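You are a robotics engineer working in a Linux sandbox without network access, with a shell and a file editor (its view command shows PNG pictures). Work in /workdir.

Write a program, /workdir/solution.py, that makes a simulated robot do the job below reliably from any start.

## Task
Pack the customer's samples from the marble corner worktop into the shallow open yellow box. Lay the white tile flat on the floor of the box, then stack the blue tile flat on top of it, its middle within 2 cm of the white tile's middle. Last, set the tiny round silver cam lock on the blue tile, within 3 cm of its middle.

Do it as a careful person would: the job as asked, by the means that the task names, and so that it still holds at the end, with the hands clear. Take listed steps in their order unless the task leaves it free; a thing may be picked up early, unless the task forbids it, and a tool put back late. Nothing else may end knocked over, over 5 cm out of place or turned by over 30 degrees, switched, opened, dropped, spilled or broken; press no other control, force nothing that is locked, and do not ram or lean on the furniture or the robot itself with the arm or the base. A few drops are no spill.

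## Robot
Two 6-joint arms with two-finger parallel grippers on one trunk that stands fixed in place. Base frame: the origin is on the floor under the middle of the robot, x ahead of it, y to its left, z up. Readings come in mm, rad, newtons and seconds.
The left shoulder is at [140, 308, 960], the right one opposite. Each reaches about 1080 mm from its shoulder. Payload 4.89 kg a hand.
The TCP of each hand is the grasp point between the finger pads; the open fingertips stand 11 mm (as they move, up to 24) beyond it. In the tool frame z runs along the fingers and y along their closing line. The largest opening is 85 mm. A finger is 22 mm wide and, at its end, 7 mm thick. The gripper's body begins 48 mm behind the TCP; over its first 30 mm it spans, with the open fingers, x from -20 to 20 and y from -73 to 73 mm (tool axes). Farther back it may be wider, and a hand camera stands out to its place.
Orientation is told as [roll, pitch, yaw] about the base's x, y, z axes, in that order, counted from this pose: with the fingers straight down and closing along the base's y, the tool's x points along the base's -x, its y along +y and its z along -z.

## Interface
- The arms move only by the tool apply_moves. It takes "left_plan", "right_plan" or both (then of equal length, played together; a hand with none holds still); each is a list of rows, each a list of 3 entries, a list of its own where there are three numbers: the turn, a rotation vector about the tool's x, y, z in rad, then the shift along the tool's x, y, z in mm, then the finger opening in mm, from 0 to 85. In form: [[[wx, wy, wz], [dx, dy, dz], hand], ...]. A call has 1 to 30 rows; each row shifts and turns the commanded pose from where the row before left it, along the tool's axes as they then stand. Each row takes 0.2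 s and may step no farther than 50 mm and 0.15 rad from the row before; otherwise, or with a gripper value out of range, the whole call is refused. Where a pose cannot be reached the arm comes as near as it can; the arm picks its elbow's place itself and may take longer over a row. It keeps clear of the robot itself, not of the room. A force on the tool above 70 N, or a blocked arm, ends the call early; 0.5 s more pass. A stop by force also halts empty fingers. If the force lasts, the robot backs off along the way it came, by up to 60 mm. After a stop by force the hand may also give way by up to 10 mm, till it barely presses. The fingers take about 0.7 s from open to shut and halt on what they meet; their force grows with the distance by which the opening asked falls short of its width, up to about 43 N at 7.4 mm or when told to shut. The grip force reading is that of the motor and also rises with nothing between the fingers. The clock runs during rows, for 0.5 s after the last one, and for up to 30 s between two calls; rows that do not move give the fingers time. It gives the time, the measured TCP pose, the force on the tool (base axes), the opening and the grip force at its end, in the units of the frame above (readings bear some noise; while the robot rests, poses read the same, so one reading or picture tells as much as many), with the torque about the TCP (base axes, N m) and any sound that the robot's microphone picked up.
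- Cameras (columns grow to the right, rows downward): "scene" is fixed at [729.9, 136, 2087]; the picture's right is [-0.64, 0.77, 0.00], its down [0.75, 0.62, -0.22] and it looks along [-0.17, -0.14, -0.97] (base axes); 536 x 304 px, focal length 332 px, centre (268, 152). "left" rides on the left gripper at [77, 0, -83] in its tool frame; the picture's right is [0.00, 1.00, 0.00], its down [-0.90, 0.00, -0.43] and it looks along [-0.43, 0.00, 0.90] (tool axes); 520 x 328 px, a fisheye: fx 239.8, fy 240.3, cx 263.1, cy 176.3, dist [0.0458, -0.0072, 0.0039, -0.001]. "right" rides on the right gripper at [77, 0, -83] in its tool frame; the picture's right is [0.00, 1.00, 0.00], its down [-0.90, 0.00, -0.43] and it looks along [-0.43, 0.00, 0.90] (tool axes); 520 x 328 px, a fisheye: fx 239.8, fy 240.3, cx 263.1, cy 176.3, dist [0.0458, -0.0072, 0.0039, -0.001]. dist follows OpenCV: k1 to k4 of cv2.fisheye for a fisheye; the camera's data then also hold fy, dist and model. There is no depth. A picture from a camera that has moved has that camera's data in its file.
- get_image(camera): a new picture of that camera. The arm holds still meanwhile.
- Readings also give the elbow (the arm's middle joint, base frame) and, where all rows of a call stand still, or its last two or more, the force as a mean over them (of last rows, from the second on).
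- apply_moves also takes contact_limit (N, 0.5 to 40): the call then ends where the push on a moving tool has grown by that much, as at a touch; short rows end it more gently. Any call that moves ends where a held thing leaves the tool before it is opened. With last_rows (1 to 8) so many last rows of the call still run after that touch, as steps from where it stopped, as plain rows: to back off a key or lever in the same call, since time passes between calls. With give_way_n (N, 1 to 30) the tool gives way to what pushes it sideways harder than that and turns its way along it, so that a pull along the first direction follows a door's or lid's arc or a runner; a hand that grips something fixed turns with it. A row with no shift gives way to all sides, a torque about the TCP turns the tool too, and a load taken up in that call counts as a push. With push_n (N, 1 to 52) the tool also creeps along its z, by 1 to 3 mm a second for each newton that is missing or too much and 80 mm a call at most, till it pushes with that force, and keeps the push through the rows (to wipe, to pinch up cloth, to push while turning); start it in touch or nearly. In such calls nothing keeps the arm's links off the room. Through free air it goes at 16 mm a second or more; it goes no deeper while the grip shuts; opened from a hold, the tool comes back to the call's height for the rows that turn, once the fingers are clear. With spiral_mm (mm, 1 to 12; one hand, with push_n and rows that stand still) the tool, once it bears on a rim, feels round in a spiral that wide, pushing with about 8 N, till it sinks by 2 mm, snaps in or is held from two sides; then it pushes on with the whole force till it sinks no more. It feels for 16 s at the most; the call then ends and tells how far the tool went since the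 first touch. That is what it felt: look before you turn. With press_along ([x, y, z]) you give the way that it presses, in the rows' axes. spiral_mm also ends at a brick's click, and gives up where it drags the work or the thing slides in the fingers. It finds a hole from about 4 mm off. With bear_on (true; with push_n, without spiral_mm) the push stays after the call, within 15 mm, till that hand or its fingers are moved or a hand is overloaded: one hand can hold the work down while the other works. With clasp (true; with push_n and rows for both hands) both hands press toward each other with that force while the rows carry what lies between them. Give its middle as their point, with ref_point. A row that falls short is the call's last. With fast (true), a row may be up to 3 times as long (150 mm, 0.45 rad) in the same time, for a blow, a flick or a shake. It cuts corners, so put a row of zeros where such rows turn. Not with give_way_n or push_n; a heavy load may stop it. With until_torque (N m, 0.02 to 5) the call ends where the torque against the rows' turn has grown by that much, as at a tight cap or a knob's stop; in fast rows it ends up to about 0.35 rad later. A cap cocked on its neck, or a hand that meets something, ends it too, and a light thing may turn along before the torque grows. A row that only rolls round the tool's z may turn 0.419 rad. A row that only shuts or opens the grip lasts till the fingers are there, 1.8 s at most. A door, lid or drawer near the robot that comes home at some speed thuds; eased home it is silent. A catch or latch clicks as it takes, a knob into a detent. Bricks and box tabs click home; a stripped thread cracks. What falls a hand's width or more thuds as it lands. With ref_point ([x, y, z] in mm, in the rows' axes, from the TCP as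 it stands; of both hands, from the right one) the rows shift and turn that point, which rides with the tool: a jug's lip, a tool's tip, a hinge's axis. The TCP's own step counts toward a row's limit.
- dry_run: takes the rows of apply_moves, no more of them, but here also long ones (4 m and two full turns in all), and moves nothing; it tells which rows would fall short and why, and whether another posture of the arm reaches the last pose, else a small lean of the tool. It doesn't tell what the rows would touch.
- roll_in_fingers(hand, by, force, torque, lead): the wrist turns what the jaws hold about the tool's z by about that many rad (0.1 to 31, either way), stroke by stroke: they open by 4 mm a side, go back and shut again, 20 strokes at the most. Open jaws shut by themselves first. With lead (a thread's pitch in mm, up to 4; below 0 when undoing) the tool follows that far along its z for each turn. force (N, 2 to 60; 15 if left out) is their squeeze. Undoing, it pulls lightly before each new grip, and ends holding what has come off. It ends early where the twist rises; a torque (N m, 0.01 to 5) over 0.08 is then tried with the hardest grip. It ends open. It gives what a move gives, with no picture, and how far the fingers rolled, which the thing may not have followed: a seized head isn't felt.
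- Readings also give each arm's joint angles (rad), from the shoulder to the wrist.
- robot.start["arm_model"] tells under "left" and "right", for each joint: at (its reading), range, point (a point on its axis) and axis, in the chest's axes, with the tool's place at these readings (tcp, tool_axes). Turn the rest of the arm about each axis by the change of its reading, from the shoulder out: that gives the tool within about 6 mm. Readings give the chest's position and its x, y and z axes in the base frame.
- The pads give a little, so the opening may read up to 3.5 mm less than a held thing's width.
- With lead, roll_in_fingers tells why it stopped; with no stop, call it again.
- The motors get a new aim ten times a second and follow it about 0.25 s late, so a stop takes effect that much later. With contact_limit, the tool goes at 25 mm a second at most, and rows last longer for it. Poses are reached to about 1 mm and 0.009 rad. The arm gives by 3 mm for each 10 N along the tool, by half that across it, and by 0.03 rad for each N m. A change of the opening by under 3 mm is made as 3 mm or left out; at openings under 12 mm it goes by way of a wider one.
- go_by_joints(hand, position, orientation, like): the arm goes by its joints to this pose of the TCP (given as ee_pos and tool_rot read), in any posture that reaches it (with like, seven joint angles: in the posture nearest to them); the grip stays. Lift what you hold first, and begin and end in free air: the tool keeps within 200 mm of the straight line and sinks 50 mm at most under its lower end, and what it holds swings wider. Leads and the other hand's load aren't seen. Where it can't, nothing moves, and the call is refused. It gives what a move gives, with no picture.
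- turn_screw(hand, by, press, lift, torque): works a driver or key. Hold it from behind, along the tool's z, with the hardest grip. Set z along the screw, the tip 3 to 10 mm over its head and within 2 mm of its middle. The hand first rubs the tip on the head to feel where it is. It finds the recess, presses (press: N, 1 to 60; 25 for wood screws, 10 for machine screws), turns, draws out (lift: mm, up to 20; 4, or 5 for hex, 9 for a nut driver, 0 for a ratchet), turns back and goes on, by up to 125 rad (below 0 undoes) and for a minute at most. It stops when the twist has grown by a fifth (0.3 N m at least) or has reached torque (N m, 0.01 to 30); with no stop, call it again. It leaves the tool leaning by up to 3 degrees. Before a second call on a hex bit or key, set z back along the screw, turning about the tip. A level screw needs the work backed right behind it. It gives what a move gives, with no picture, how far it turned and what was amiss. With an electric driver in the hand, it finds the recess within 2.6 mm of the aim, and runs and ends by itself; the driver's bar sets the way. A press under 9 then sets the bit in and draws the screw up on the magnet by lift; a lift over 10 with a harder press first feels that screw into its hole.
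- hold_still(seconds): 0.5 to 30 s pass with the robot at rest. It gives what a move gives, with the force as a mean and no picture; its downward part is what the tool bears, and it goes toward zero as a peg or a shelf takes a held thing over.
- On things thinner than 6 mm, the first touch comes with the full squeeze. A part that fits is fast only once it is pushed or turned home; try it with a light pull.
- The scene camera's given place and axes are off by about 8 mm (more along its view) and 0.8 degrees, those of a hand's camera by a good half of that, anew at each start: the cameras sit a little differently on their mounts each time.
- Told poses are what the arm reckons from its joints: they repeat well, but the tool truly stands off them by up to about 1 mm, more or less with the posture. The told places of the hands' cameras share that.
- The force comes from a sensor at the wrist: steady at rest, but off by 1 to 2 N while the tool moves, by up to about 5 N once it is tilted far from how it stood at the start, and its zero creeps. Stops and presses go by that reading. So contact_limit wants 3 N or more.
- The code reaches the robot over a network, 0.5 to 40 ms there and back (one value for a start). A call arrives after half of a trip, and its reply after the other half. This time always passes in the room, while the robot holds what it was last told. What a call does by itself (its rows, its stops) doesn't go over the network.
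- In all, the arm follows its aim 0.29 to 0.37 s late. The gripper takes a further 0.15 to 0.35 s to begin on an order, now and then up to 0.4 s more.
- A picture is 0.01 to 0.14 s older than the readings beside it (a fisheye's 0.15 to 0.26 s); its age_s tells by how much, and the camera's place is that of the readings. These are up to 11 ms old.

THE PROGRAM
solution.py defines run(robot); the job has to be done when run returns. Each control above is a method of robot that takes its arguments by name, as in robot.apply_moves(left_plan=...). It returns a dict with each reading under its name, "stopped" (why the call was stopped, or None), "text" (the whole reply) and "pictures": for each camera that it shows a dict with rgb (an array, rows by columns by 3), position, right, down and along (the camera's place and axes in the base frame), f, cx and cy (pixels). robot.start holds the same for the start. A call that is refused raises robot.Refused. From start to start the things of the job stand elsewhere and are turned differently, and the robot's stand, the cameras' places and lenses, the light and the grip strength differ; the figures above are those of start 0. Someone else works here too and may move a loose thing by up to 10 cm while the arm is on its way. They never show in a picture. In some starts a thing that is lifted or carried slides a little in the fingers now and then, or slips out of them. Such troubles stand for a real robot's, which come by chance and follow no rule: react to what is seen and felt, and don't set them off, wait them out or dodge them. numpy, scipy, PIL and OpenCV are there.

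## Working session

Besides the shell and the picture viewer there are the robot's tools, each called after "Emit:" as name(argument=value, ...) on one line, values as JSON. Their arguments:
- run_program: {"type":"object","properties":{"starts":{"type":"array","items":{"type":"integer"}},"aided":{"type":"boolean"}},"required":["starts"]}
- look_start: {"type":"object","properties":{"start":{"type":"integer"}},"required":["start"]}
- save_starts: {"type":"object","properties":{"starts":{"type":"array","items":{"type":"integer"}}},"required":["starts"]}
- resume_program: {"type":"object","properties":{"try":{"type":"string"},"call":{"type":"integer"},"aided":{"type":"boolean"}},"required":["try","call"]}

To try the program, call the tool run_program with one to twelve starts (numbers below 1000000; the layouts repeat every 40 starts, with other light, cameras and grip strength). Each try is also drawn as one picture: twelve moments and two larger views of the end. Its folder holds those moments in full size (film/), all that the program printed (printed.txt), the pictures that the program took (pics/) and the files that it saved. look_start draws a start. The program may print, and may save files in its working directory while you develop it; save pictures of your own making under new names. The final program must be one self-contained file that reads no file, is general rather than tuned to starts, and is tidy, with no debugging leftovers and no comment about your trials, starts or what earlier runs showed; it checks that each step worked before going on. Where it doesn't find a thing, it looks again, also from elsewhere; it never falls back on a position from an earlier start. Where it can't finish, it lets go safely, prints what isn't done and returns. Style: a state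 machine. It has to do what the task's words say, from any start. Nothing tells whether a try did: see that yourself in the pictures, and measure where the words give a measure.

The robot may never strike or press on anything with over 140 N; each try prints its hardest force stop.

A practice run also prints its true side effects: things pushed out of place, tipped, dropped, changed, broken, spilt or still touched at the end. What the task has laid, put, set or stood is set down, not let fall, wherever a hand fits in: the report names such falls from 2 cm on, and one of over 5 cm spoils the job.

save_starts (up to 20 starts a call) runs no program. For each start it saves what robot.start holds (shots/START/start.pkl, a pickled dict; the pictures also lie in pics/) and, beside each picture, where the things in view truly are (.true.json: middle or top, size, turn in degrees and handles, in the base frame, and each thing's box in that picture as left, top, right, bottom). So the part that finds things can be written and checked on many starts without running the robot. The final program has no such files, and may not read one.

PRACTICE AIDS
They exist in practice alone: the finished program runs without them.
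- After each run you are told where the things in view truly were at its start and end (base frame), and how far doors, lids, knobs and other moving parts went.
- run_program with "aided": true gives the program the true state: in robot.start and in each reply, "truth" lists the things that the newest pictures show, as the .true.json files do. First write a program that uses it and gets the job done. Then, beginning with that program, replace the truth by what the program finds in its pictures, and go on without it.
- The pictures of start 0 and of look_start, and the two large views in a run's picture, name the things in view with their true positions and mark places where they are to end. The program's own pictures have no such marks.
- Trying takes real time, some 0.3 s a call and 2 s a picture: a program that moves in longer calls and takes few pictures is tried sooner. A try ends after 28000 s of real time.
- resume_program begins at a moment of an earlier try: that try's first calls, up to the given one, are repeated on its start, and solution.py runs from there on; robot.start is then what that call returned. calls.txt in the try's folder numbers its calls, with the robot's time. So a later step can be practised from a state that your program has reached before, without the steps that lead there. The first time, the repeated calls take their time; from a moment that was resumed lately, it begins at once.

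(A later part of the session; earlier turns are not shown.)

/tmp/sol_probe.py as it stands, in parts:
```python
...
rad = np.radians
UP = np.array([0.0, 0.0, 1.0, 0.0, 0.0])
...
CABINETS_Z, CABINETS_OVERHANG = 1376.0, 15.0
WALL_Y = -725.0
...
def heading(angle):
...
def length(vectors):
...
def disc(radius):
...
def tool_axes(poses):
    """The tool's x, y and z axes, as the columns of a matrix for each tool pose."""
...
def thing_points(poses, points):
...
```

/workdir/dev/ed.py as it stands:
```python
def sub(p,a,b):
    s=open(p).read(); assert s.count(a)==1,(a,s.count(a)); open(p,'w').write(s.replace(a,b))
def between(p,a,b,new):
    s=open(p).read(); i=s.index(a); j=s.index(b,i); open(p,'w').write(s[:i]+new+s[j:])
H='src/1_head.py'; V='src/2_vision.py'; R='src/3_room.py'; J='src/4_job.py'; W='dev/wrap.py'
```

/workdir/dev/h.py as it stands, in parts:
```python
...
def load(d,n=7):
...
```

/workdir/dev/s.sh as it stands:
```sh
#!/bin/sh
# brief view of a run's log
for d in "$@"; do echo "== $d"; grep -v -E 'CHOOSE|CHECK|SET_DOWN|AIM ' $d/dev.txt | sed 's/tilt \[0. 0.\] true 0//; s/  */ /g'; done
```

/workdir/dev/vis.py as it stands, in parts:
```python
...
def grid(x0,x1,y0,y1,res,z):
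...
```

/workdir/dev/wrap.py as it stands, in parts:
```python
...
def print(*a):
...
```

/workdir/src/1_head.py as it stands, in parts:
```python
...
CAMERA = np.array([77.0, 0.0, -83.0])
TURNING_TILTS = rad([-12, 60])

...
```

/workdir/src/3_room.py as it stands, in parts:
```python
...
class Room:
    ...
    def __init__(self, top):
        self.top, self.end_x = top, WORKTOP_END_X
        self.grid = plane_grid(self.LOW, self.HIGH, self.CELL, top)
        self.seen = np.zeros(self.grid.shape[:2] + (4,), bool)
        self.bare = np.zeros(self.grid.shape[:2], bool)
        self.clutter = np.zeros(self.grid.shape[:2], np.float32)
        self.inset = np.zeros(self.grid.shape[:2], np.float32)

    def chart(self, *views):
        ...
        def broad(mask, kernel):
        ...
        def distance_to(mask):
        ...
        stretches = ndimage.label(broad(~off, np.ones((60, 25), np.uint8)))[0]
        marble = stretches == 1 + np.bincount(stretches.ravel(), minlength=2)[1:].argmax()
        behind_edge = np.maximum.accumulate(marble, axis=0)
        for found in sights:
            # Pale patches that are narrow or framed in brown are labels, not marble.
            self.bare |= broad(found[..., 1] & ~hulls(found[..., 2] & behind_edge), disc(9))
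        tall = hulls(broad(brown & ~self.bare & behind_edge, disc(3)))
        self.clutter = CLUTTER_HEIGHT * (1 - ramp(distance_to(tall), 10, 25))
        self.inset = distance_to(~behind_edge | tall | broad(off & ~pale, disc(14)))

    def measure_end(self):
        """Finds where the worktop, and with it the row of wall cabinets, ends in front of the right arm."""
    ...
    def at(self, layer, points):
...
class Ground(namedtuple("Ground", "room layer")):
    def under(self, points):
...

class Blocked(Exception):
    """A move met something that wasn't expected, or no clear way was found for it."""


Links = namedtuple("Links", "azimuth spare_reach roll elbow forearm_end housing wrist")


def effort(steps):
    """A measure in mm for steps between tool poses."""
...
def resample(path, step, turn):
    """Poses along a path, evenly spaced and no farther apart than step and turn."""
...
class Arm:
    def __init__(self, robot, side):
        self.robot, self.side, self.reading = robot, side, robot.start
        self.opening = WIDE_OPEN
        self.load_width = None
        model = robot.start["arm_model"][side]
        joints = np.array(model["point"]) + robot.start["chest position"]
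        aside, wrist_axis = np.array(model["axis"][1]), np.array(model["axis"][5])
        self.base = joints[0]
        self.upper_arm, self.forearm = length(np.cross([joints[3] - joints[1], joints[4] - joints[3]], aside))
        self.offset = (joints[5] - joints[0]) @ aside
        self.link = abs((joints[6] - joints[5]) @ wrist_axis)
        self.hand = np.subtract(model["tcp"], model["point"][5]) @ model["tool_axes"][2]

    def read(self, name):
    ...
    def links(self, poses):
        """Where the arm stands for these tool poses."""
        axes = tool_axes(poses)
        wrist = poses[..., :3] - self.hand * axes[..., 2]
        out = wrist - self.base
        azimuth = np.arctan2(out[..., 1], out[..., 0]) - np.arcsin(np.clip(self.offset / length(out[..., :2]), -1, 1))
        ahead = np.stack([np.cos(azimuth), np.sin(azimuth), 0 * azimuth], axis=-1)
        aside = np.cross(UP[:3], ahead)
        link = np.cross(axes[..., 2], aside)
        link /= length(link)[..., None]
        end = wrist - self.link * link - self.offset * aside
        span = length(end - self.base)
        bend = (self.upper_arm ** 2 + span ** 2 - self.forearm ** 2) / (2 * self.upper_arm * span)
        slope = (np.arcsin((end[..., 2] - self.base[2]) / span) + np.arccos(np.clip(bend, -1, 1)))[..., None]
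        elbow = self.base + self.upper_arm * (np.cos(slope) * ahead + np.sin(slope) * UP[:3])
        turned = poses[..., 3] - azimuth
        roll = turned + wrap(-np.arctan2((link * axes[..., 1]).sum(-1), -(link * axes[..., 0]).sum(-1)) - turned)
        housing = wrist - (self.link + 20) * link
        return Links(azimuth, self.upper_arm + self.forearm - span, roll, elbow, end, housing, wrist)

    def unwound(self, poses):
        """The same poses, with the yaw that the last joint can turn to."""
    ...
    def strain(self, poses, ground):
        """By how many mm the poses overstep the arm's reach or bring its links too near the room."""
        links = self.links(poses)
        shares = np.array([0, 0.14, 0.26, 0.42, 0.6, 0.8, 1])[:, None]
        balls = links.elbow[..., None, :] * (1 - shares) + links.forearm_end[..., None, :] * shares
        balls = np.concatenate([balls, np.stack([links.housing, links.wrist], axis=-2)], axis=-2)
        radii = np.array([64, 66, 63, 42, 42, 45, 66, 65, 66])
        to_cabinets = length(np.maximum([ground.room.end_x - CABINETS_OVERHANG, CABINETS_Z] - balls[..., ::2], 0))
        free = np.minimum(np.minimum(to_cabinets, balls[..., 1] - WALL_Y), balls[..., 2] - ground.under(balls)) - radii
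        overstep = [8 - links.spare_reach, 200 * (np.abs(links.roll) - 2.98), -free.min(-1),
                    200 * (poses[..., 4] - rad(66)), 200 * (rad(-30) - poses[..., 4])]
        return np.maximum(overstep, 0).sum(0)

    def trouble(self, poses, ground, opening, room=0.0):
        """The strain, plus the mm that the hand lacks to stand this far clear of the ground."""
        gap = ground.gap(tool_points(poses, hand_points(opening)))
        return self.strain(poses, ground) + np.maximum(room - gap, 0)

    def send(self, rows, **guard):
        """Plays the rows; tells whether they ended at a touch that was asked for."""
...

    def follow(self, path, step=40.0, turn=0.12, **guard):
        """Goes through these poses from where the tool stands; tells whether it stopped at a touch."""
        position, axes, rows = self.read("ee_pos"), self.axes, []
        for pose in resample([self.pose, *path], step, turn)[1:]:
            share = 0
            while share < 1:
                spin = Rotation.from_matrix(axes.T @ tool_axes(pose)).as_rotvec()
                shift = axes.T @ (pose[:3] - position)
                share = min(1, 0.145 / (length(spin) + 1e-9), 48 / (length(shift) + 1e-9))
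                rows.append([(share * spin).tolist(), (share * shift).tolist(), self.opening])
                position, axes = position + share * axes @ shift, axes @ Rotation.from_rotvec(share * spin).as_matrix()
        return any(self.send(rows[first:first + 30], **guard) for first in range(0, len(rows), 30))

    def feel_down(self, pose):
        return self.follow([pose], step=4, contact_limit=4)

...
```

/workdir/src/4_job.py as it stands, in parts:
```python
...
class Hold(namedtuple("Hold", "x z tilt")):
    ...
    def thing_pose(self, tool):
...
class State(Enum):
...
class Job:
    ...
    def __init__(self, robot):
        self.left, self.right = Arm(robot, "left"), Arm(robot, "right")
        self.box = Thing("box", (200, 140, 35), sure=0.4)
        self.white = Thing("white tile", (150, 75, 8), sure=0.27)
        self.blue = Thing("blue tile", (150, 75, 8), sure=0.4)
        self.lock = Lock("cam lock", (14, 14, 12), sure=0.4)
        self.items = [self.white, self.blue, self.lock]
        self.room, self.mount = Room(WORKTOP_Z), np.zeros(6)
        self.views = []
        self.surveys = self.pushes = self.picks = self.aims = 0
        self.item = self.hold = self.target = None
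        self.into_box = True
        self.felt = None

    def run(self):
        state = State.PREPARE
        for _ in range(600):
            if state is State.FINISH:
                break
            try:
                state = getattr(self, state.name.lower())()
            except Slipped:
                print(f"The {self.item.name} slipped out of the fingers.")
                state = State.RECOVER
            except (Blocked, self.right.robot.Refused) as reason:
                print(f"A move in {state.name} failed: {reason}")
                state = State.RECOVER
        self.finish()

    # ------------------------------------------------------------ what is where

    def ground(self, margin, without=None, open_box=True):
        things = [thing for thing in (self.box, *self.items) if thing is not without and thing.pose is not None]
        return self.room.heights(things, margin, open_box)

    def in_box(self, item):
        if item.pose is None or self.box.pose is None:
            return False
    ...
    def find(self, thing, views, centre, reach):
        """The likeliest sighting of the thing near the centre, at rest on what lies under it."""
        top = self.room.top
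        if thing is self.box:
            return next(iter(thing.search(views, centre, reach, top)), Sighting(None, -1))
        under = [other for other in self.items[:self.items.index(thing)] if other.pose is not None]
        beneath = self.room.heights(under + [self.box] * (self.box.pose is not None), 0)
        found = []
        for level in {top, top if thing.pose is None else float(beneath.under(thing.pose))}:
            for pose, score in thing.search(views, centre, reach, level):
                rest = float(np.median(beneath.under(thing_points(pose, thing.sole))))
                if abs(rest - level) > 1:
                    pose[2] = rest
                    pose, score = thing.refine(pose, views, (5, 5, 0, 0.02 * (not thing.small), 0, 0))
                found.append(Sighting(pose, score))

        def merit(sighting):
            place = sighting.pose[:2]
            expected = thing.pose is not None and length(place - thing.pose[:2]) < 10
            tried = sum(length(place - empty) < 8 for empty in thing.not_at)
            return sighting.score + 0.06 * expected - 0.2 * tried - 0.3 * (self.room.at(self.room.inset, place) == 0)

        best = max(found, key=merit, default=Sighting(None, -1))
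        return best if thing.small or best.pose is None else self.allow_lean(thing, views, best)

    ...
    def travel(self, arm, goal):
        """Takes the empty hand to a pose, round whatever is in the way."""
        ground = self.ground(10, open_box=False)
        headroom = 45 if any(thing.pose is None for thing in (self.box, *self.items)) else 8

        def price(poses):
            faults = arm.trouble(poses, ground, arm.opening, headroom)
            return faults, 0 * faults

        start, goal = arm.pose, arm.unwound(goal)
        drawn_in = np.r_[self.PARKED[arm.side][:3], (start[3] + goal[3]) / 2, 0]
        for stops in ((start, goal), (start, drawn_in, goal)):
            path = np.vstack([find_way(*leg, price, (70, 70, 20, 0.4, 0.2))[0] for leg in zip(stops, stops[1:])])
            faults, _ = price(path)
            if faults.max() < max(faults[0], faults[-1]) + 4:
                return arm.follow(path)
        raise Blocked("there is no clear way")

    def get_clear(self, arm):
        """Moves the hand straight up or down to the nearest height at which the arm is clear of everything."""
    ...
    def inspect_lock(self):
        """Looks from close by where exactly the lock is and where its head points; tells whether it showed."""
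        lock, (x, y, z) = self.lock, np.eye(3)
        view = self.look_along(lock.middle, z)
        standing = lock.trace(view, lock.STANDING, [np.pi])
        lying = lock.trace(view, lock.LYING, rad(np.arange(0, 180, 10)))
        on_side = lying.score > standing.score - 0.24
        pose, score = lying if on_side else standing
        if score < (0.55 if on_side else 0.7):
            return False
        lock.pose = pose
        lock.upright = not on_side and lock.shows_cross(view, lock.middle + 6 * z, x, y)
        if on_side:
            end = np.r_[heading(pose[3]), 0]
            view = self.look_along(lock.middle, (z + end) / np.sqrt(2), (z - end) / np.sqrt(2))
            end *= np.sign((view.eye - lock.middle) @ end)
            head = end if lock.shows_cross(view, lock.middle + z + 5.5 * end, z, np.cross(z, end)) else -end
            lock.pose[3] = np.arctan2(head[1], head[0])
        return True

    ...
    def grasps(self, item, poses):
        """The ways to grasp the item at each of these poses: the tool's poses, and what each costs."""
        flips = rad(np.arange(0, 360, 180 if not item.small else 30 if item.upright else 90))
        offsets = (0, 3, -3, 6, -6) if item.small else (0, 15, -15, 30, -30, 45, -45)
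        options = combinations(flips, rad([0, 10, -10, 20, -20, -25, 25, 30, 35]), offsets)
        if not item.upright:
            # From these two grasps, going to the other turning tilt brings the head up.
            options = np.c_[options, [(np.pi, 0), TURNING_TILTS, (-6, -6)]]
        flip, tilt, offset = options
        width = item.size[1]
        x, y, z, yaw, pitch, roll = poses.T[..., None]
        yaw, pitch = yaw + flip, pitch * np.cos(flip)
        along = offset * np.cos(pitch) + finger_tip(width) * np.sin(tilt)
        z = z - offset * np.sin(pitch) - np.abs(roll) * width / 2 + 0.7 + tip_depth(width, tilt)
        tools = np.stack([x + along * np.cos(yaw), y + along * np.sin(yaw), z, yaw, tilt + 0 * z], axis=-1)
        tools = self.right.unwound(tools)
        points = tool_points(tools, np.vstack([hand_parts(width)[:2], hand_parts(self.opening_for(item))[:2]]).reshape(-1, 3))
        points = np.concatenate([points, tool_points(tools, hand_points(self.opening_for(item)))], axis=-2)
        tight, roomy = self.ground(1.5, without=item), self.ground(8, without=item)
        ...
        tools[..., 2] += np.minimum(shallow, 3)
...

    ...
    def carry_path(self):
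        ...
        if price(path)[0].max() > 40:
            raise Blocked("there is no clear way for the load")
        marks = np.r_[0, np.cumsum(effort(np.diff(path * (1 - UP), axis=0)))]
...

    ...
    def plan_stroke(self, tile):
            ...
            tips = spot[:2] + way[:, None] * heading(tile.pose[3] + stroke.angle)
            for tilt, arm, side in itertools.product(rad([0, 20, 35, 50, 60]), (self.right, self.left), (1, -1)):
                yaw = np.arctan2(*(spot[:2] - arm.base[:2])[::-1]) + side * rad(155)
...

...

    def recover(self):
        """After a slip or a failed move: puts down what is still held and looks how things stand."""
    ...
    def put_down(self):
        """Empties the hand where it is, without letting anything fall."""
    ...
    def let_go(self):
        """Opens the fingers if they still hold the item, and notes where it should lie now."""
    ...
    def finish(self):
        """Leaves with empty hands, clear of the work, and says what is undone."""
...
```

View /workdir/runs/025_start18/film.png

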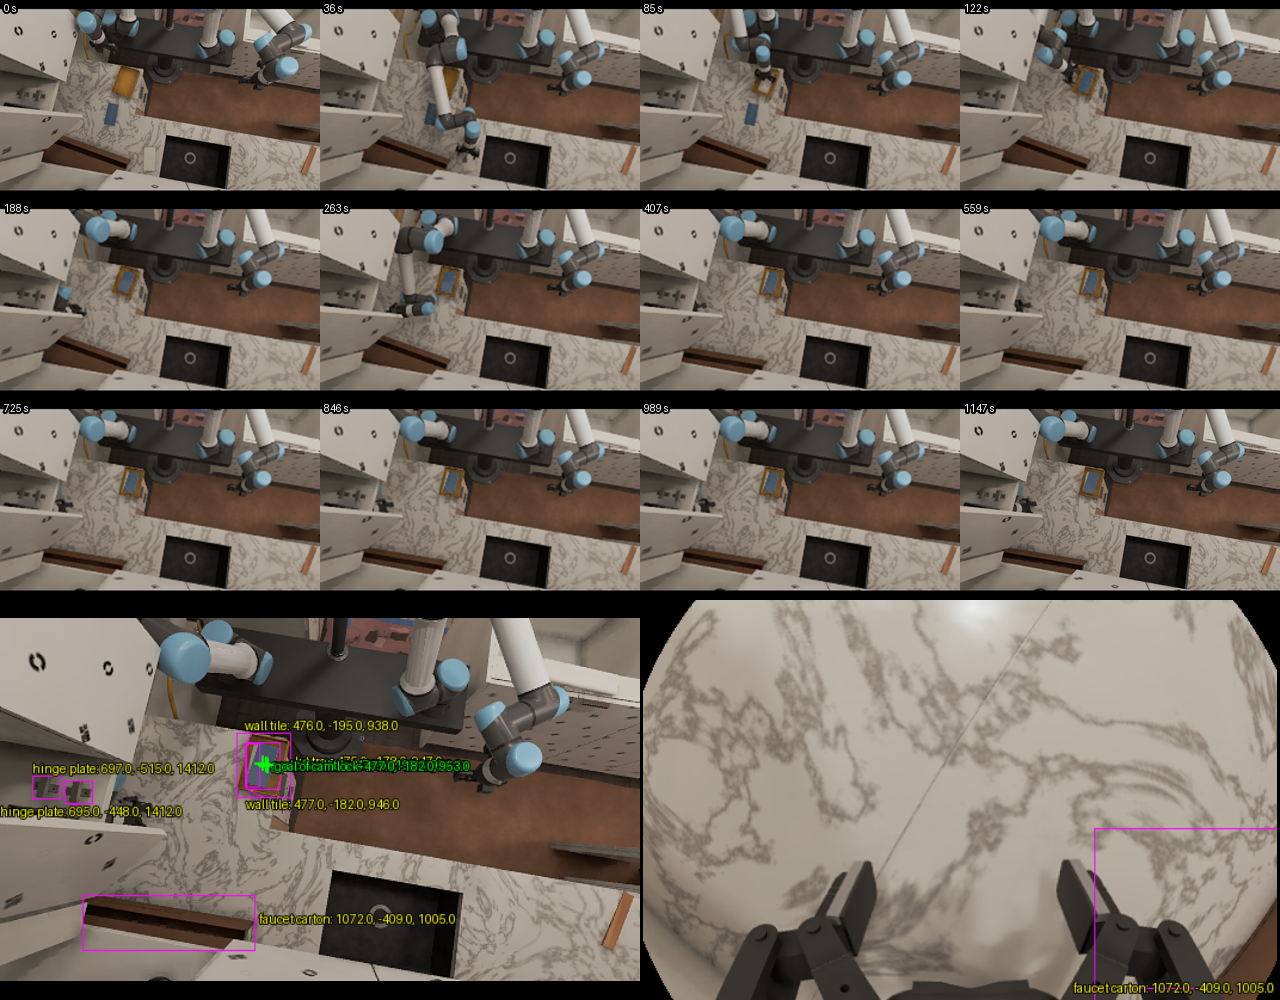

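```bash
cd /workdir; cat > /tmp/a.py <<'E'
exec(open('dev/h.py').read())
class Rb: start=pickle.load(open('shots/0/start.pkl','rb'))
a=Arm(Rb,'right')
for p in [(632.1,-487.3,966.3,rad(-179.9),rad(60.2)),(749.4,-493.8,979.6,rad(149.2),rad(61.1)),(753.8,-498.8,999,rad(146.7),rad(65.5)),(759.7,-503.9,1025.5,rad(139),rad(71.5))]:
    p=a.unwound(np.array(p)); print(a.links(p))
E
python3 /tmp/a.py; grep -h "  push" runs/*/dev.txt | awk '{print $3, $(NF-9),$(NF-8),$(NF-7),$(NF-6)}' | head -0; grep -h "  push" runs/*/dev.txt | sed 's/.*push \([a-z]*\).*tilt \([0-9.]*\).*/\1 \2/' | sort | uniq -c; grep -n STOP runs/025_start18/dev.txt | sed 's/  */ /g' | cut -c1-150 | awk 'NR>14 && NR<45'; grep -n "20[01]\.. s" runs/025_start18/calls.txt | head
```

```text
Links(azimuth=np.float64(-0.5566211230814627), spare_reach=np.float64(526.4995469689691), roll=np.float64(-2.8405784809753905), elbow=array([ 172.42, -490.12, 1363.9 ]), forearm_end=array([ 303.75, -571.84, 1003.7 ]), housing=array([ 365.03, -452.18,  987.12]), wrist=array([ 422.06, -487.67, 1086.59]))
Links(azimuth=np.float64(-0.19803551637248296), spare_reach=np.float64(373.9712030571254), roll=np.float64(2.972525106816322), elbow=array([ 267.32, -461.72, 1328.69]), forearm_end=array([ 491.48, -506.7 , 1010.26]), housing=array([ 507.93, -373.36,  993.  ]), wrist=array([ 567.38, -385.3 , 1096.58]))
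Links(azimuth=np.float64(-0.18233727998597637), spare_reach=np.float64(364.90810422960436), roll=np.float64(2.968568983460115), elbow=array([ 273.36, -459.46, 1325.48]), forearm_end=array([ 501.81, -501.58, 1009.72]), housing=array([ 517.38, -368.23,  991.79]), wrist=array([ 569.71, -377.87, 1099.38]))
Links(azimuth=np.float64(-0.12898487662835312), spare_reach=np.float64(338.1366921534734), roll=np.float64(2.9337441464861165), elbow=array([ 290.05, -449.95, 1316.12]), forearm_end=array([ 532.25, -481.37, 1009.49]), housing=array([ 542.09, -347.55,  990.93]), wrist=array([ 586.46, -353.31, 1102.3 ]))
      1 left 20.0
      4 left 35.0
      3 left 50.0
      1 left 60.0
      2 right 0.0
109: 235.9 STOP row 7 (right hand): the arm was blocked (forearm on [760.8, -504.9, 1032.7] [ -1.2 73.2 136.3] w 14.1 was 14.1 F [-0.4, 1.3, 6.7]
112: 238.6 STOP row 7 (right hand): the arm was blocked (forearm on [761.7, -506.2, 1034.9] [ -1.9 73.7 134.6] w 14.1 was 14.1 F [-0.9, 1.4, 6.9]
115: 241.2 STOP row 7 (right hand): the arm was blocked (forearm on [762.1, -507.4, 1038.2] [ -2. 74.6 132.8] w 14.1 was 14.1 F [-1.1, 1.7, 5.8]
118: 243.8 STOP row 7 (right hand): the arm was blocked (forearm on [762.3, -506.9, 1042.9] [ -2.5 75.6 130.1] w 14.1 was 14.1 F [-1.3, 1.6, 6.0]
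121: 246.5 STOP row 7 (right hand): the arm was blocked (forearm on [762.5, -507.9, 1045.6] [ -1.8 76.3 128.1] w 14.1 was 14.1 F [-0.9, 1.7, 6.6]
124: 249.2 STOP row 8 (right hand): the arm was blocked (forearm on [762.9, -508.7, 1048.7] [ -3.7 76.8 124.5] w 14.1 was 14.1 F [-1.9, 2.1, 6.2]
127: 251.2 STOP row 8 (right hand): the arm was blocked (forearm on [761.9, -508.4, 1039.6] [ -5.1 77.8 119.7] w 14.1 was 14.1 F [-1.8, 2.3, 8.1]
130: 252.1 STOP row 2 (right hand): the arm was blocked; the comman [762.9, -510.2, 1038.8] [ -1.8 77.6 120.5] w 14.1 was 14.1 F [-1.6, 2.3, 7.1]
133: 253.9 STOP row 3 (right hand): the arm was blocked (forearm on [761.4, -512.0, 1054.7] [ -3.6 78.6 117.3] w 14.1 was 14.1 F [-0.9, 1.8, 6.1]
136: 256.7 STOP row 8 (right hand): the arm was blocked (forearm on [761.7, -511.7, 1054.7] [ -5.9 78.9 111.5] w 14.1 was 14.1 F [-1.5, 2.2, 6.6]
139: 259.8 STOP row 9 (right hand): the arm was blocked (forearm on [762.0, -512.3, 1050.6] [ -5.5 79.1 105.9] w 14.1 was 14.1 F [-1.0, 1.4, 6.4]
142: 262.9 STOP row 10 (right hand): the arm was blocked (forearm o [761.8, -513.1, 1045.3] [-6.2 79.3 99.7] w 14.1 was 14.1 F [-1.5, 2.7, 5.7]
145: 265.7 STOP row 12 (right hand): the arm was blocked (forearm o [760.9, -513.0, 1018.8] [-8.3 79.4 91.7] w 14.1 was 14.1 F [-1.1, 2.6, 5.2]
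151: 271.3 STOP row 2 (right hand): the force on the tool passed it [787.9, -550.1, 1064.3] [-9.2 64.5 92. ] w 82.5 was None F [43.0, 3.6, -28.5]
154: 275.7 STOP row 1 (right hand): the force on the tool passed it [939.8, -692.4, 1035.2] [-83. 11.3 -5.6] w 63.9 was None F [-0.9, 2.6, 7.6]
157: 277.2 STOP row 1 (right hand): the arm was blocked (upper arm [940.7, -691.9, 1045.9] [-82.9 10.3 -5.3] w 63.9 was None F [-0.4, 2.3, 4.6]
160: 278.5 STOP row 1 (right hand): the arm was blocked (upper arm [940.5, -691.9, 1053.8] [-82.9 9.8 -5.3] w 63.9 was None F [-1.0, 2.5, 4.9]
163: 279.2 STOP row 1 (right hand): the arm was blocked (upper arm [940.2, -691.7, 1058.1] [-83. 9.5 -5.2] w 63.9 was None F [-0.5, 2.9, 5.3]
166: 279.9 STOP row 1 (right hand): the arm was blocked (upper arm [939.4, -691.8, 1066.1] [-83. 9.1 -5.3] w 63.9 was None F [-0.7, 2.6, 5.0]
169: 280.9 STOP row 1 (right hand): the arm was blocked (upper arm [938.1, -691.6, 1077.8] [-83.1 8.2 -5.3] w 63.9 was None F [-0.9, 2.6, 6.3]
185: 299.7 STOP row 6 (right hand): the arm was blocked (forearm on [877.5, -636.1, 1038.2] [-10.1 6. -2.3] w 84.9 was None F [-0.4, 0.3, 0.4]
190: 303.6 STOP row 2 (right hand): the arm was blocked; the comman [874.4, -619.7, 1039.5] [-6.1 4.2 -2.2] w 84.9 was None F [-0.3, -0.1, 0.9]
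193: 305.4 STOP row 1 (right hand): the arm was blocked (forearm on [875.5, -616.4, 1039.4] [-5.2 4.3 -1.9] w 84.9 was None F [-0.1, 0.4, 0.4]
196: 307.9 STOP row 1 (right hand): the arm was blocked; the comman [877.9, -598.5, 1039.2] [-3.6 4.6 -1.5] w 84.9 was None F [0.0, -0.9, 0.5]
227: 383.4 STOP row 14 (right hand): the arm was blocked; the comma [759.4, -562.4, 1022.4] [ -0.2 -2.1 -59.9] w 84.9 was None F [-0.5, 0.0, -0.2]
231: 386.2 STOP row 2 (right hand): the arm was blocked (upper arm [758.3, -559.9, 1019.3] [ -0.2 -1.7 -59.6] w 84.9 was None F [-0.5, -0.4, 0.6]
239: 401.0 STOP row 3 (right hand): the arm was blocked; the comman [759.0, -560.2, 1031.0] [ 0.3 1.5 -54.9] w 84.9 was None F [-1.0, 0.0, 0.1]
243: 405.6 STOP row 2 (right hand): the arm was blocked (upper arm [758.7, -560.4, 1032.9] [ 0.1 1.5 -54.7] w 84.9 was None F [-0.4, 0.2, 0.2]
246: 407.5 STOP row 1 (right hand): the arm was blocked (upper arm [759.4, -559.8, 1031.8] [ 0.2 1.4 -54.8] w 84.9 was None F [-1.6, -0.3, -0.1]
250: 411.6 STOP row 2 (right hand): the arm was blocked (upper arm [758.4, -557.9, 1026.4] [ 0.2 1.7 -55.6] w 84.9 was None F [-0.6, 0.8, -0.4]
125:125 201.1 s apply_moves
```

```bash
cd /workdir; grep "  push" runs/*/dev.txt | sed 's/  */ /g' | cut -c1-150; cat dev/simpush.py; for s in 2 5 8 9 11 14 16; do grep -h "inspect" runs/025_start$s/dev.txt | sed 's/  */ /g; s/tilt \[0. 0.\]//; s/inspect//' | cut -c7-80; done | paste - -
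```

```text
runs/012_start3/dev.txt: 51.6 push left [ -5.5 -37.5] [-0.7 -0.7] 85 tilt 35.0 cost now 6.9
runs/012_start3/dev.txt: 158.3 push right [38.1 37.3] [-0. -1.] 55 tilt 0.0 cost now 18.2
runs/012_start5/dev.txt: 47.6 push left [ 16.4 -37.5] [-0.7 -0.7] 85 tilt 50.0 cost now 28.3
runs/015_start15/dev.txt: 56.7 push left [ 60.1 -37.5] [-0.9 -0.4] 85 tilt 20.0 cost now 25.7
runs/015_start19/dev.txt: 64.8 push left [60.1 37.5] [1. 0.3] 85 tilt 50.0 cost now 30.4
runs/015_start6/dev.txt: 43.6 push left [ 38.2 -37.5] [-0.6 -0.8] 85 tilt 35.0 cost now 23.4
runs/019_start19/dev.txt: 60.0 push left [-45. -15.] -140.0 (85, True) tilt 60.0 cost now 30.4 expect [976.2 -15.9 72.2]
runs/019_start19/dev.txt: 101.8 push left [75. 0.] -76.0 (85, False) tilt 35.0 cost now 26.8 expect [964.1 -81.7 69.7]
runs/019_start6/dev.txt: 48.1 push left [ 38.2 -37.5] -125.0 (85, False) tilt 35.0 cost now 23.3 expect [957.3 -0.9 194.6]
runs/025_start18/dev.txt: 361.7 push right [0. 0.] 88.0 (15, True) tilt 0.0 cost now 18.1 expect [ 477.4 -179.5 -2.5]
runs/025_start5/dev.txt: 48.9 push left [ 16.4 -37.5] -138.0 (85, False) tilt 50.0 cost now 28.4 expect [976.6 -12.9 173.9]
exec(open('dev/h.py').read())
rng=np.random.default_rng(int(sys.argv[1]))
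class R: start=pickle.load(open('shots/0/start.pkl','rb'))
for d,s,box in (('runs/015_start19',100,(708,-257,-153)),('runs/015_start3',0,(448,-218,119)),('runs/015_start4',50,(622,-274,74))):
    V,top=load(d); job=Job(R); job.room=Room(top); job.room.chart(*V[:9]); job.room.measure_end()
    job.box.pose=np.r_[box[:2],top,rad(box[2]),0,0]
    n=0
    while n<int(sys.argv[2]):
        w=np.r_[rng.uniform(920,1090),rng.uniform(0,90),top,rng.uniform(0,np.pi),0,0]; b=np.r_[rng.uniform(760,900)+s,rng.uniform(-200,-10),top,0,0,0]
        if n==0 and s==100: w[[0,1,3]]=1034,38,rad(85); b[:2]=861,-15
        if n==1 and s==100: w[[0,1,3]]=1090,25,rad(89); b[:2]=861,-15
        job.white.pose=None; job.blue.pose=b
        if job.ground(5,without=job.blue).gap(thing_points(b,job.blue.sole))<-1 or job.ground(8).gap(thing_points(w,job.white.sole))<-1: continue
        n+=1; job.white.pose=w; out=[]; t0=time.time()
        for k in range(7):
            c=job.best_grasp(job.white)[1]; out.append(f'{c:.0f}')
            if c<=job.POSSIBLE_GRASP: break
            p=job.plan_stroke(job.white)
            if p is None: out.append('NONE at '+str((job.white.pose[[0,1,3]]*[1,1,57.3]).round())); break
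            st=p[0]._replace(distance=p[0].distance*rng.uniform(.8,1.05)); job.white.pose=st.result(job.white.pose)+np.r_[rng.normal(0,3,2),0,rng.normal(0,.06),0,0]
            out.append(p[1].side[0]+('T' if st.on_top else 'e')+str(p[0].distance)+('!' if job.ground(0,without=job.white).gap(thing_points(job.white.pose,job.white.sole))<-1 else ''))
        print(s,(w[[0,1,3]]*[1,1,57.3]).round(),b[:2].round(),' '.join(out),f'{time.time()-t0:.0f}s')
  v20 True 0.89 0.49 up True 180.0 err [0.5 0.8 1.8] 0.0  true 0	  v23 False 0.63 0.54 up False 0.0 err [-0.8 -0. 0.8] 0.0  true 90
  v26 True 0.55 0.56 up False -60.0 err [-0. 0.2 0.8] 0.0  true 90	  v28 False 0.58 0.50 up False 0.0 err [-0.8 0.1 0.8] 0.0  true 90
  v30 False 0.56 0.53 up False 0.0 err [-0.4 0.2 0.8] 0.0  true 90	  v34 True 0.66 0.80 up False -90.0 err [-0.2 -0.7 0.8] 0.0  true 90
  v37 True 0.60 0.72 up False -90.0 err [0.2 0. 0.8] 0.0  true 90	  v40 True 0.97 0.46 up True 180.0 err [ 0.2 -0.2 1.8] 0.0  true 0
  v42 True 0.94 0.45 up True 180.0 err [ 0.6 -1. 1.8] 0.0  true 0	  v45 True 0.98 0.50 up True 180.0 err [ 0.4 -1. 1.8] 0.0  true 0
  v19 True 0.90 0.42 up True 180.0 err [1.8 0.9 1.9] 0.0  true 0	  v23 True 0.67 0.78 up False 90.0 err [2.1 1.9 0.9] 0.0  true 90
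  v26 True 0.70 0.76 up False 90.0 err [2. 2.1 0.9] 0.0  true 90	  v29 True 0.90 0.38 up False 180.0 err [1.9 1.5 1.9] 0.0  true 180
  v31 True 0.87 0.43 up False 180.0 err [0.8 1.4 1.9] 0.0  true 180	  v35 True 0.70 0.68 up False -180.0 err [-1.5 -1.1 0.9] 0.0  true 90
  v38 True 0.64 0.73 up False -180.0 err [-0.6 -1.7 0.9] 0.0  true 90	  v41 True 0.94 0.46 up True 180.0 err [-1.9 -1.6 1.9] 0.0  true 0
  v43 True 0.88 0.48 up True 180.0 err [-0.9 -2.4 1.9] 0.0  true 0	  v46 True 0.99 0.43 up True 180.0 err [-1.6 -1.7 1.9] 0.0  true 0
  v22 True 0.86 0.44 up True 180.0 err [ 0.6 -0.7 0.9] 0.0  true 0	  v26 True 0.66 0.77 up False -30.0 err [-0.4 -0.1 -0.1] 0.0  true 90
  v29 True 0.64 0.76 up False -30.0 err [-0.6 0.1 -0.1] 0.0  true 90	  v32 True 0.76 0.40 up True 180.0 err [ 0.3 -2.1 0.9] 0.0  true 0
  v34 True 0.79 0.39 up True 180.0 err [ 0.2 -2.2 0.9] 0.0  true 0	  v37 True 0.98 0.44 up True 180.0 err [ 0.6 -1.3 -3.1] 0.0  true 0
  v39 True 0.99 0.45 up True 180.0 err [ 0.6 -1.5 -3.1] 0.0  true 0	  v42 True 0.90 0.51 up True 180.0 err [ 1.1 -0.9 0.9] 0.0  true 0
  v44 True 0.91 0.47 up True 180.0 err [ 0.9 -1.3 0.9] 0.0  true 0	  v47 True 0.99 0.41 up True 180.0 err [ 0.8 -0.4 0.9] 0.0  true 0
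  v17 True 0.90 0.45 up True 180.0 err [1.6 0.1 2. ] 0.0  true 0	  v20 False 0.04 0.04 up False 0.0 err [17.2 99.5 1. ] 0.0  true 90
  v22 False 0.14 0.13 up False 0.0 err [17.2 99.5 1. ] 0.0  true 90	  v25 True 0.65 0.68 up False 110.0 err [-0.3 1.1 1. ] 0.0  true 90
  v28 True 0.70 0.69 up False 110.0 err [-0.4 1.5 1. ] 0.0  true 90	  v31 True 0.89 0.39 up True 180.0 err [-0.1 0.7 2. ] 0.0  true 0
  v33 True 0.93 0.43 up True 180.0 err [-0.6 1.1 2. ] 0.0  true 0	  v36 True 0.99 0.45 up True 180.0 err [-0.6 0.9 2. ] 0.0  true 0
  v17 True 0.92 0.47 up True 180.0 err [ 0.2 -1.4 1.7] 0.0  true 0	  v21 True 0.58 0.76 up False 60.0 err [1.5 1.1 0.7] 0.0  true 90
  v24 True 0.66 0.72 up False 60.0 err [1.2 1. 0.7] 0.0  true 90	  v27 True 0.89 0.45 up True 180.0 err [ 0.7 -0.9 1.7] 0.0  true 0
  v29 True 0.89 0.43 up True 180.0 err [ 1.4 -1.1 1.7] 0.0  true 0	  v32 True 0.98 0.45 up True 180.0 err [ 1. -1.3 1.7] 0.0  true 0
  v17 True 0.95 0.47 up True 180.0 err [0.5 0.8 1.3] 0.0  true 0	  v21 True 0.65 0.77 up False 90.0 err [-0. 1.3 0.3] 0.0  true 90
  v24 True 0.63 0.76 up False 90.0 err [0.2 1.2 0.3] 0.0  true 90	  v27 False 0.21 0.43 up False 0.0 err [-67.3 46.7 1.3] 0.0  true 180
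  v29 False 0.28 0.49 up False 0.0 err [-66.9 46.9 1.3] 0.0  true 180	  v31 True 0.96 0.39 up False 180.0 err [-0.9 -0. 1.3] 0.0  true 180
  v35 True 0.61 0.78 up False 150.0 err [-0.4 -0.2 0.3] 0.0  true 90	  v38 True 0.66 0.67 up False 150.0 err [-1.4 -1.5 0.3] 0.0  true 90
  v41 True 0.94 0.47 up True 180.0 err [ 0.2 -1. 1.3] 0.0  true 0	  v43 True 0.93 0.48 up True 180.0 err [-0.2 -1. 1.3] 0.0  true 0
  v46 True 0.98 0.50 up True 180.0 err [-0.4 -1. 1.3] 0.0  true 0	  v17 True 0.95 0.45 up True 180.0 err [-0.9 0.6 1.7] 0.0  true 0
  v21 True 0.65 0.79 up False -120.0 err [-0.5 0.4 0.7] 0.0  true 90	  v24 True 0.65 0.81 up False -120.0 err [-0.3 0.2 0.7] 0.0  true 90
  v27 True 0.93 0.42 up False 180.0 err [-0.2 0.2 1.7] 0.0  true 180	  v29 True 0.95 0.37 up False 180.0 err [-0. 0.4 1.7] 0.0  true 180
  v33 True 0.72 0.85 up False -150.0 err [-1.1 0.2 0.7] 0.0  true 90	  v36 True 0.75 0.79 up False -150.0 err [-0.7 0.1 0.7] 0.0  true 90
  v39 True 0.95 0.45 up True 180.0 err [-0.5 0. 1.7] 0.0  true 0	  v41 True 0.89 0.45 up True 180.0 err [-1.2 -0.7 1.7] 0.0  true 0
  v44 True 0.98 0.42 up True 180.0 err [-0.8 0. 1.7] 0.0  true 0	
```

```bash
cd /workdir; dev/s.sh runs/025_start8 | cut -c1-150 | sed -n '12,32p;52,90p'; dev/s.sh runs/025_start9 | cut -c1-150 | sed -n '30,44p';
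```

```text
 57.0 GRASP WHITE 
 62.7 feel False F 4.0 2.5 above end; pose [866.4 45. 943.7] [-14.8 -20.3]
 65.1 CARRY WHITE 
 79.5 feel True F 0.5 12.0 above end; pose [ 695. -277. 956.5] [-32.9 -20.1]
 87.1 truth white [700.0, -280.0, 972.0] -> [700.0, -281.0, 938.0] -123.0 tilt 0
 87.1 find box v13 n1 0.61 [ 699.4 -280.6 930.9] err [-1.5 -0.3 1.4] -0.3 
 87.1 find white tile v13 n1 0.50 [ 701.3 -280.1 934.9] err [0.6 1.4 0.9] 0.1 
 87.1 LOCATE BLUE 
 91.5 find blue tile v14 n1 0.83 [849.5 -76.9 930.9] err [0.5 0.1 0.9] 0.2 
 91.5 GRASP BLUE 
 96.5 feel True F 0.6 2.9 above end; pose [849.2 -77. 940.9] [ 0.5 -0.4]
 98.7 CARRY BLUE 
 104.3 STOP row 16 (right hand): the held thing left the tool; [909.5, -315.2, 960.0] [ 0. 0. -29.9] w 60.5 was 74.8 F [-0.4, 0.0, -0.5]
 104.3 The blue tile slipped out of the fingers.
 104.3 RECOVER BLUE 
 110.9 truth blue [849.0, -77.0, 934.0] -> [920.0, -294.0, 934.0] -108.0 tilt 0
 110.9 find box v15 n1 0.61 [ 699.2 -280.4 930.9] err [-1.2 -0.3 1.4] -0.1 
 110.9 find white tile v15 n1 0.48 [ 701.3 -280.1 934.9] err [0.6 1.5 0.9] -0.0 
 116.2 find blue tile v16 n1 0.76 [ 921.2 -293.4 930.9] err [0.9 0.9 0.9] -0.3 
 119.0 find blue tile v17 n2 0.78 [ 920.5 -293.4 930.9] err [0.3 0.7 0.9] -0.2 
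 119.0 LOCATE BLUE 
 182.1 find cam lock v24 n1 0.63 [ 584.4 -428.3 930.9] err [-5.7 5.2 -0.1] 0.0 tilt [0. 0.] true 90
 187.3 inspect v26 True 0.66 0.77 up False -30.0 err [-0.4 -0.1 -0.1] 0.0 tilt [0. 0.] true 90
 187.3 LOCATE CAM 
 189.8 find cam lock v27 n1 0.67 [ 585.6 -428.6 930.9] err [-6.8 4.9 -0.1] 0.0 tilt [0. 0.] true 90
 195.0 inspect v29 True 0.64 0.76 up False -30.0 err [-0.6 0.1 -0.1] 0.0 tilt [0. 0.] true 90
 195.0 GRASP CAM 
 201.6 feel True F 0.1 2.9 above end; pose [ 591.7 -426.7 954.7] [150.1 -12.4]
 204.0 CARRY CAM aside
 210.7 feel True F 2.6 8.9 above end; pose [ 606.6 -452.2 955.6] [150.2 60.4]
 224.0 truth lock [582.0, -421.0, 937.0] -> [619.0, -460.0, 936.0] 15.0 tilt 0
 224.0 find box v30 n1 0.62 [ 699.8 -281. 930.9] err [-2.1 -0.2 1.4] 0.7 
 224.0 find blue tile v30 n1 0.72 [ 703.1 -281.1 942.9] err [1. 0.5 0.9] 0.1 
 229.6 find cam lock v31 n1 0.76 [ 620.2 -458.7 930.9] err [ 0.9 -1.5 0.9] 0.0 
 232.2 inspect v32 True 0.76 0.40 up True 180.0 err [ 0.3 -2.1 0.9] 0.0 
 232.2 LOCATE CAM 
 234.9 find cam lock v33 n1 0.77 [ 620.3 -458.8 930.9] err [ 0.8 -1.5 0.9] 0.0 
 237.5 inspect v34 True 0.79 0.39 up True 180.0 err [ 0.2 -2.2 0.9] 0.0 
 237.5 GRASP CAM 
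 242.5 feel True F 1.2 2.8 above end; pose [ 620. -459.3 952.8] [-29.8 0.3]
 244.8 CARRY CAM 
 253.2 feel True F 0.5 6.4 above end; pose [ 703.3 -280.8 974.6] [-32.2 -0.1]
 260.4 truth lock [702.0, -280.0, 979.0] -> [701.0, -280.0, 956.0] 13.0 tilt 0
 260.4 find box v36 n1 0.62 [ 699.3 -279.7 930.9] err [-1. -1. 1.4] 0.3 
 260.4 find blue tile v36 n1 0.72 [ 703. -281. 938.9] err [ 0.9 0.5 -3.1] 0.1 
 260.4 find cam lock v36 n1 0.86 [ 702.5 -279.6 946.9] err [ 0.1 -1.6 -3.1] 0.0 
 263.9 inspect v37 True 0.98 0.44 up True 180.0 err [ 0.6 -1.3 -3.1] 0.0 
 263.9 LOCATE CAM aside
 267.9 find cam lock v38 n1 0.87 [ 705.9 -279.1 946.9] err [-0.2 -5. -3.1] 0.0 
 270.6 inspect v39 True 0.99 0.45 up True 180.0 err [ 0.6 -1.5 -3.1] 0.0 
 270.6 GRASP CAM aside
 276.1 feel True F 1.1 6.7 above end; pose [ 702.3 -278.1 972.7] [0. 0.2]
 278.5 CARRY CAM aside
 284.8 feel True F 1.4 6.3 above end; pose [ 580.9 -420.2 954.6] [-0. -0.3]
 291.0 truth lock [701.0, -280.0, 956.0] -> [580.0, -420.0, 936.0] -1.0 tilt 0
 291.0 find box v40 n1 0.61 [ 699.2 -280.2 930.9] err [-1.1 -0.5 1.4] -0.4 
 291.0 find blue tile v40 n1 0.73 [ 703.5 -280.9 942.9] err [1.2 0.9 0.9] 0.3 
 296.1 find cam lock v41 n1 0.40 [ 580.1 -424.5 930.9] err [-4.5 -0.2 0.9] 0.0 
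 298.8 inspect v42 True 0.90 0.51 up True 180.0 err [ 1.1 -0.9 0.9] 0.0 
 298.8 LOCATE CAM 
 127.8 The probe tips it
 135.4 feel True F 0.5 2.3 above end; pose [ 775.4 -228. 955.2] [103.6 -12.1]
 137.8 CARRY CAM aside
 144.7 feel True F 0.5 5.9 above end; pose [ 812.8 -167.5 954.4] [119.6 60.4]
 151.0 truth lock [772.0, -219.0, 936.0] -> [820.0, -180.0, 937.0] 31.0 tilt 90
 151.0 find box v18 n1 0.62 [ 743.3 -361. 932. ] err [1.2 0.6 2.5] 0.4 
 151.0 find blue tile v18 n1 0.76 [ 745.5 -359.3 944. ] err [1.5 0.4 2. ] 0.5 
 157.6 find cam lock v19 n1 0.73 [ 821.3 -180. 932. ] err [-0.7 -1.1 1. ] 0.0 tilt [0. 0.] true 90
 160.2 truth lock [820.0, -180.0, 937.0] -> [723.0, -203.0, 937.0] -157.0 tilt 90
 160.2 inspect v20 False 0.04 0.04 up False 0.0 err [17.2 99.5 1. ] 0.0 tilt [0. 0.] true 90
 166.1 find cam lock v21 n2 0.38 [ 821.3 -179.9 932. ] err [17.2 99.5 1. ] 0.0 tilt [0. 0.] true 90
 168.8 inspect v22 False 0.14 0.13 up False 0.0 err [17.2 99.5 1. ] 0.0 tilt [0. 0.] true 90
 175.2 find cam lock v23 n2 0.62 [ 724.3 -202.7 932. ] err [0.2 1.3 1. ] 0.0 tilt [0. 0.] true 90
 182.4 inspect v25 True 0.65 0.68 up False 110.0 err [-0.3 1.1 1. ] 0.0 tilt [0. 0.] true 90
 182.4 LOCATE CAM 
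```

```bash
cd /workdir; cat > /tmp/e.py <<'E'
exec(open('dev/ed.py').read())
sub(H,'rad([-12, 60])','rad([-18, 50])')
sub(J,'TURNING_TILTS, (-6, -6)]','TURNING_TILTS, (-2, -4)]')
sub(J,'''                rest = float(np.median(beneath.under(thing_points(pose, thing.sole))))''','''                rest = float(np.sort(beneath.under(thing_points(pose, 0.6 * thing.sole)))[len(thing.sole) // 2])''')
sub(J,'''        on_side = lying.score > standing.score - 0.24
        pose, score = lying if on_side else standing
        if score < (0.55 if on_side else 0.7):
            return False
        lock.pose = pose
''','''        if standing.score + lying.score < 0.95:
            lock.not_at.append(lock.pose[:2].copy())
            return False
        on_side = lying.score > standing.score - 0.24
        lock.pose = lying.pose if on_side else standing.pose
''')
sub(J,"end = np.r_[heading(pose[3]), 0]","end = np.r_[heading(lock.pose[3]), 0]")
# arm
sub(R,'''class Blocked(Exception):
    """A move met something that wasn't expected, or no clear way was found for it."""
''','''class Blocked(Exception):
    """A move met something that wasn't expected."""


class NoWay(Exception):
    """No clear way was found for a move."""
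''')
sub(R,'"azimuth spare_reach roll elbow forearm_end housing wrist"','"spare_reach roll elbow forearm_end housing wrist"')
sub(R,'Links(azimuth, self.upper_arm','Links(self.upper_arm')
sub(R,'''        self.load_width = None
        model''','''        self.load_width = None
        self.blocked_at = []
        model''')
between(R,'''        shares = np.array([0, 0.14''','''    def trouble(''','''        shares = np.array([0, 0.14, 0.26, 0.42, 0.6, 0.8, 1, 1.06])[:, None]
        forearm = links.elbow[..., None, :] * (1 - shares) + links.forearm_end[..., None, :] * shares
        balls = np.concatenate([forearm, np.stack([links.housing, links.wrist], axis=-2)], axis=-2)
        radii = np.array([64, 66, 63, 42, 42, 45, 66, 66, 65, 66])
        to_cabinets = length(np.maximum([ground.room.end_x - CABINETS_OVERHANG, CABINETS_Z] - balls[..., ::2], 0))
        to_ground = np.hypot(np.maximum(balls[..., 2] - ground.under(balls), 0), ground.room.at(ground.room.outset, balls))
        free = np.min([to_cabinets, to_ground, balls[..., 1] - WALL_Y], axis=0) - radii
        overstep = [8 - links.spare_reach, 200 * (np.abs(links.roll) - 2.98), -free.min(-1),
                    200 * (poses[..., 4] - rad(62)), 200 * (rad(-30) - poses[..., 4])]
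        overstep += [25 - effort(poses - pose) for pose in self.blocked_at]
        return np.maximum(overstep, 0).sum(0)

''')
sub(R,'''        self.inset = np.zeros(self.grid.shape[:2], np.float32)
''','''        self.inset = self.outset = np.zeros(self.grid.shape[:2], np.float32)
''')
sub(R,'''        self.inset = distance_to(~behind_edge | tall | broad(off & ~pale, disc(14)))
''','''        self.inset = distance_to(~behind_edge | tall | broad(off & ~pale, disc(14)))
        self.outset = np.maximum(distance_to(behind_edge | ~seen) - 20, 0)
''')
between(R,'''    def follow(self, path''','''    def feel_down(''','''    def play(self, poses, **guard):
        position, axes, rows = self.read("ee_pos"), self.axes, []
        for pose in poses:
            share = 0
            while share < 1:
                spin = Rotation.from_matrix(axes.T @ tool_axes(pose)).as_rotvec()
                shift = axes.T @ (pose[:3] - position)
                share = min(1, 0.145 / (length(spin) + 1e-9), 48 / (length(shift) + 1e-9))
                rows.append([(share * spin).tolist(), (share * shift).tolist(), self.opening])
                position, axes = position + share * axes @ shift, axes @ Rotation.from_rotvec(share * spin).as_matrix()
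        return any(self.send(rows[first:first + 30], **guard) for first in range(0, len(rows), 30))

    def follow(self, path, step=40.0, turn=0.12, **guard):
        """Goes through these poses from where the tool stands; tells whether it stopped at a touch.
        Where it is blocked, it backs off the way it came and keeps away from there afterwards."""
        poses = resample([self.pose, *path], step, turn)
        try:
            return self.play(poses[1:], **guard)
        except Blocked:
            self.blocked_at.append(self.pose)
            came_by = resample(poses, 8, 0.06)
            self.play(came_by[:effort(came_by - self.pose).argmin()][::-1][:6])
            raise

''')
sub(J,'raise Blocked("there is no clear way")','raise NoWay("there is no clear way")')
sub(J,'raise Blocked("there is no clear way for the load")','raise NoWay("there is no clear way for the load")')
between(J,'''    def run(self):''','''    # ------------------------------------------------------------ what is where''','''    def run(self):
        state, failed_moves = State.PREPARE, 0
        for _ in range(600):
            if state is State.FINISH or failed_moves > 10 or len(self.left.blocked_at + self.right.blocked_at) > 3:
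                break
            try:
                state = getattr(self, state.name.lower())()
            except Slipped:
                print(f"The {self.item.name} slipped out of the fingers.")
                state = State.RECOVER
            except self.failures as reason:
                print(f"A move in {state.name} failed: {reason}")
                failed_moves += 1
                state = State.RECOVER
        self.finish()

''')
sub(J,'''        self.felt = None

    def run''','''        self.felt = None
        self.failures = (Blocked, NoWay, robot.Refused)

    def run''')
s=open(J).read(); print(s[s.index('    def recover'):])
E
python3 /tmp/e.py
```

```text
    def recover(self):
        """After a slip or a failed move: puts down what is still held and looks how things stand."""
        self.put_down()
        for arm in (self.left, self.right):
            self.get_clear(arm)
        if effort(self.left.pose - self.PARKED["left"]) > 30:
            self.travel(self.left, self.PARKED["left"])
        return State.SURVEY if any(thing.pose is None for thing in (self.box, *self.items)) else State.CHECK

    def put_down(self):
        """Empties the hand where it is, without letting anything fall."""
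        arm = self.right
        if arm.load_width:
            arm.feel_down(arm.pose - UP * (self.hold.thing_pose(arm.pose)[2] - self.room.top + 5))
        if self.hold is not None:
            self.let_go()

    def let_go(self):
        """Opens the fingers if they still hold the item, and notes where it should lie now."""
        arm, item = self.right, self.item
        item.pose = self.hold.thing_pose(arm.pose) * [1, 1, 1, 1, 0, 0]
        item.pose[2] = self.ground(0, without=item).under(item.pose)
        holding, arm.load_width, self.hold = arm.load_width, None, None
        if holding:
            arm.grip(self.opening_for(item))

    def finish(self):
        """Leaves with empty hands, clear of the work, and says what is undone."""
        try:
            self.put_down()
            self.get_clear(self.right)
            if self.box.pose is None:
                self.travel(self.right, self.PARKED["right"])
            else:
                self.point_at(self.box.pose[:3], 150, self.right.pose[3], rad(20))
        except (Slipped, Blocked, self.right.robot.Refused) as reason:
            print(f"The hand couldn't draw back all the way: {reason}")
        undone = [item.name for item in self.items if not self.in_place(item)]
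        print(f"Not packed as asked: {', '.join(undone)}." if undone else "Both tiles and the cam lock are packed.")


def run(robot):
    Job(robot).run()
```

```bash
cd /workdir; cat > /tmp/e.py <<'E'
exec(open('dev/ed.py').read())
sub(R,'''        self.inset = self.outset = np.zeros''','''        self.inset = np.zeros''')
sub(R,'''        self.outset = np.maximum(distance_to(behind_edge | ~seen) - 20, 0)
''','')
sub(R,'''        to_ground = np.hypot(np.maximum(balls[..., 2] - ground.under(balls), 0), ground.room.at(ground.room.outset, balls))
        free = np.min([to_cabinets, to_ground, balls[..., 1] - WALL_Y], axis=0) - radii
''','''        free = np.min([to_cabinets, balls[..., 1] - WALL_Y, balls[..., 2] - ground.under(balls)], axis=0) - radii
''')
sub(J,'rad([0, 20, 35, 50, 60])','rad([0, 20, 35, 47, 55])')
between(J,'''    def recover(self):''','''    def let_go(''','''    def recover(self):
        """After a slip or a failed move: puts aside what is still held and looks how things stand."""
        if self.right.load_width and self.into_box:
            self.into_box = False
            return State.CARRY
        self.stand_back()
        return State.SURVEY if any(thing.pose is None for thing in (self.box, *self.items)) else State.CHECK

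    def stand_back(self):
        """Empties the right hand where it is, without letting anything fall, and frees both hands."""
        arm = self.right
        if arm.load_width:
            arm.feel_down(arm.pose - UP * (self.hold.thing_pose(arm.pose)[2] - self.room.top + 5))
        if self.hold is not None:
            self.let_go()
        self.get_clear(arm)
        if effort(self.left.pose - self.PARKED["left"]) > 30:
            self.get_clear(self.left)
            self.travel(self.left, self.PARKED["left"])

''')
sub(J,'''            self.put_down()
            self.get_clear(self.right)
''','''            self.stand_back()
''')
sub(J,'except (Slipped, Blocked, self.right.robot.Refused) as reason:','except (Slipped, *self.failures) as reason:')
E
python3 /tmp/e.py; python3 dev/simpush.py 1 10
```

```text
Traceback (most recent call last):
  File "/workdir/dev/simpush.py", line 5, in <module>
    V,top=load(d); job=Job(R); job.room=Room(top); job.room.chart(*V[:9]); job.room.measure_end()
                       ~~~^^^
  File "/workdir/src/4_job.py", line 79, in __init__
    self.failures = (Blocked, NoWay, robot.Refused)
                                     ^^^^^^^^^^^^^
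AttributeError: type object 'R' has no attribute 'Refused'
```

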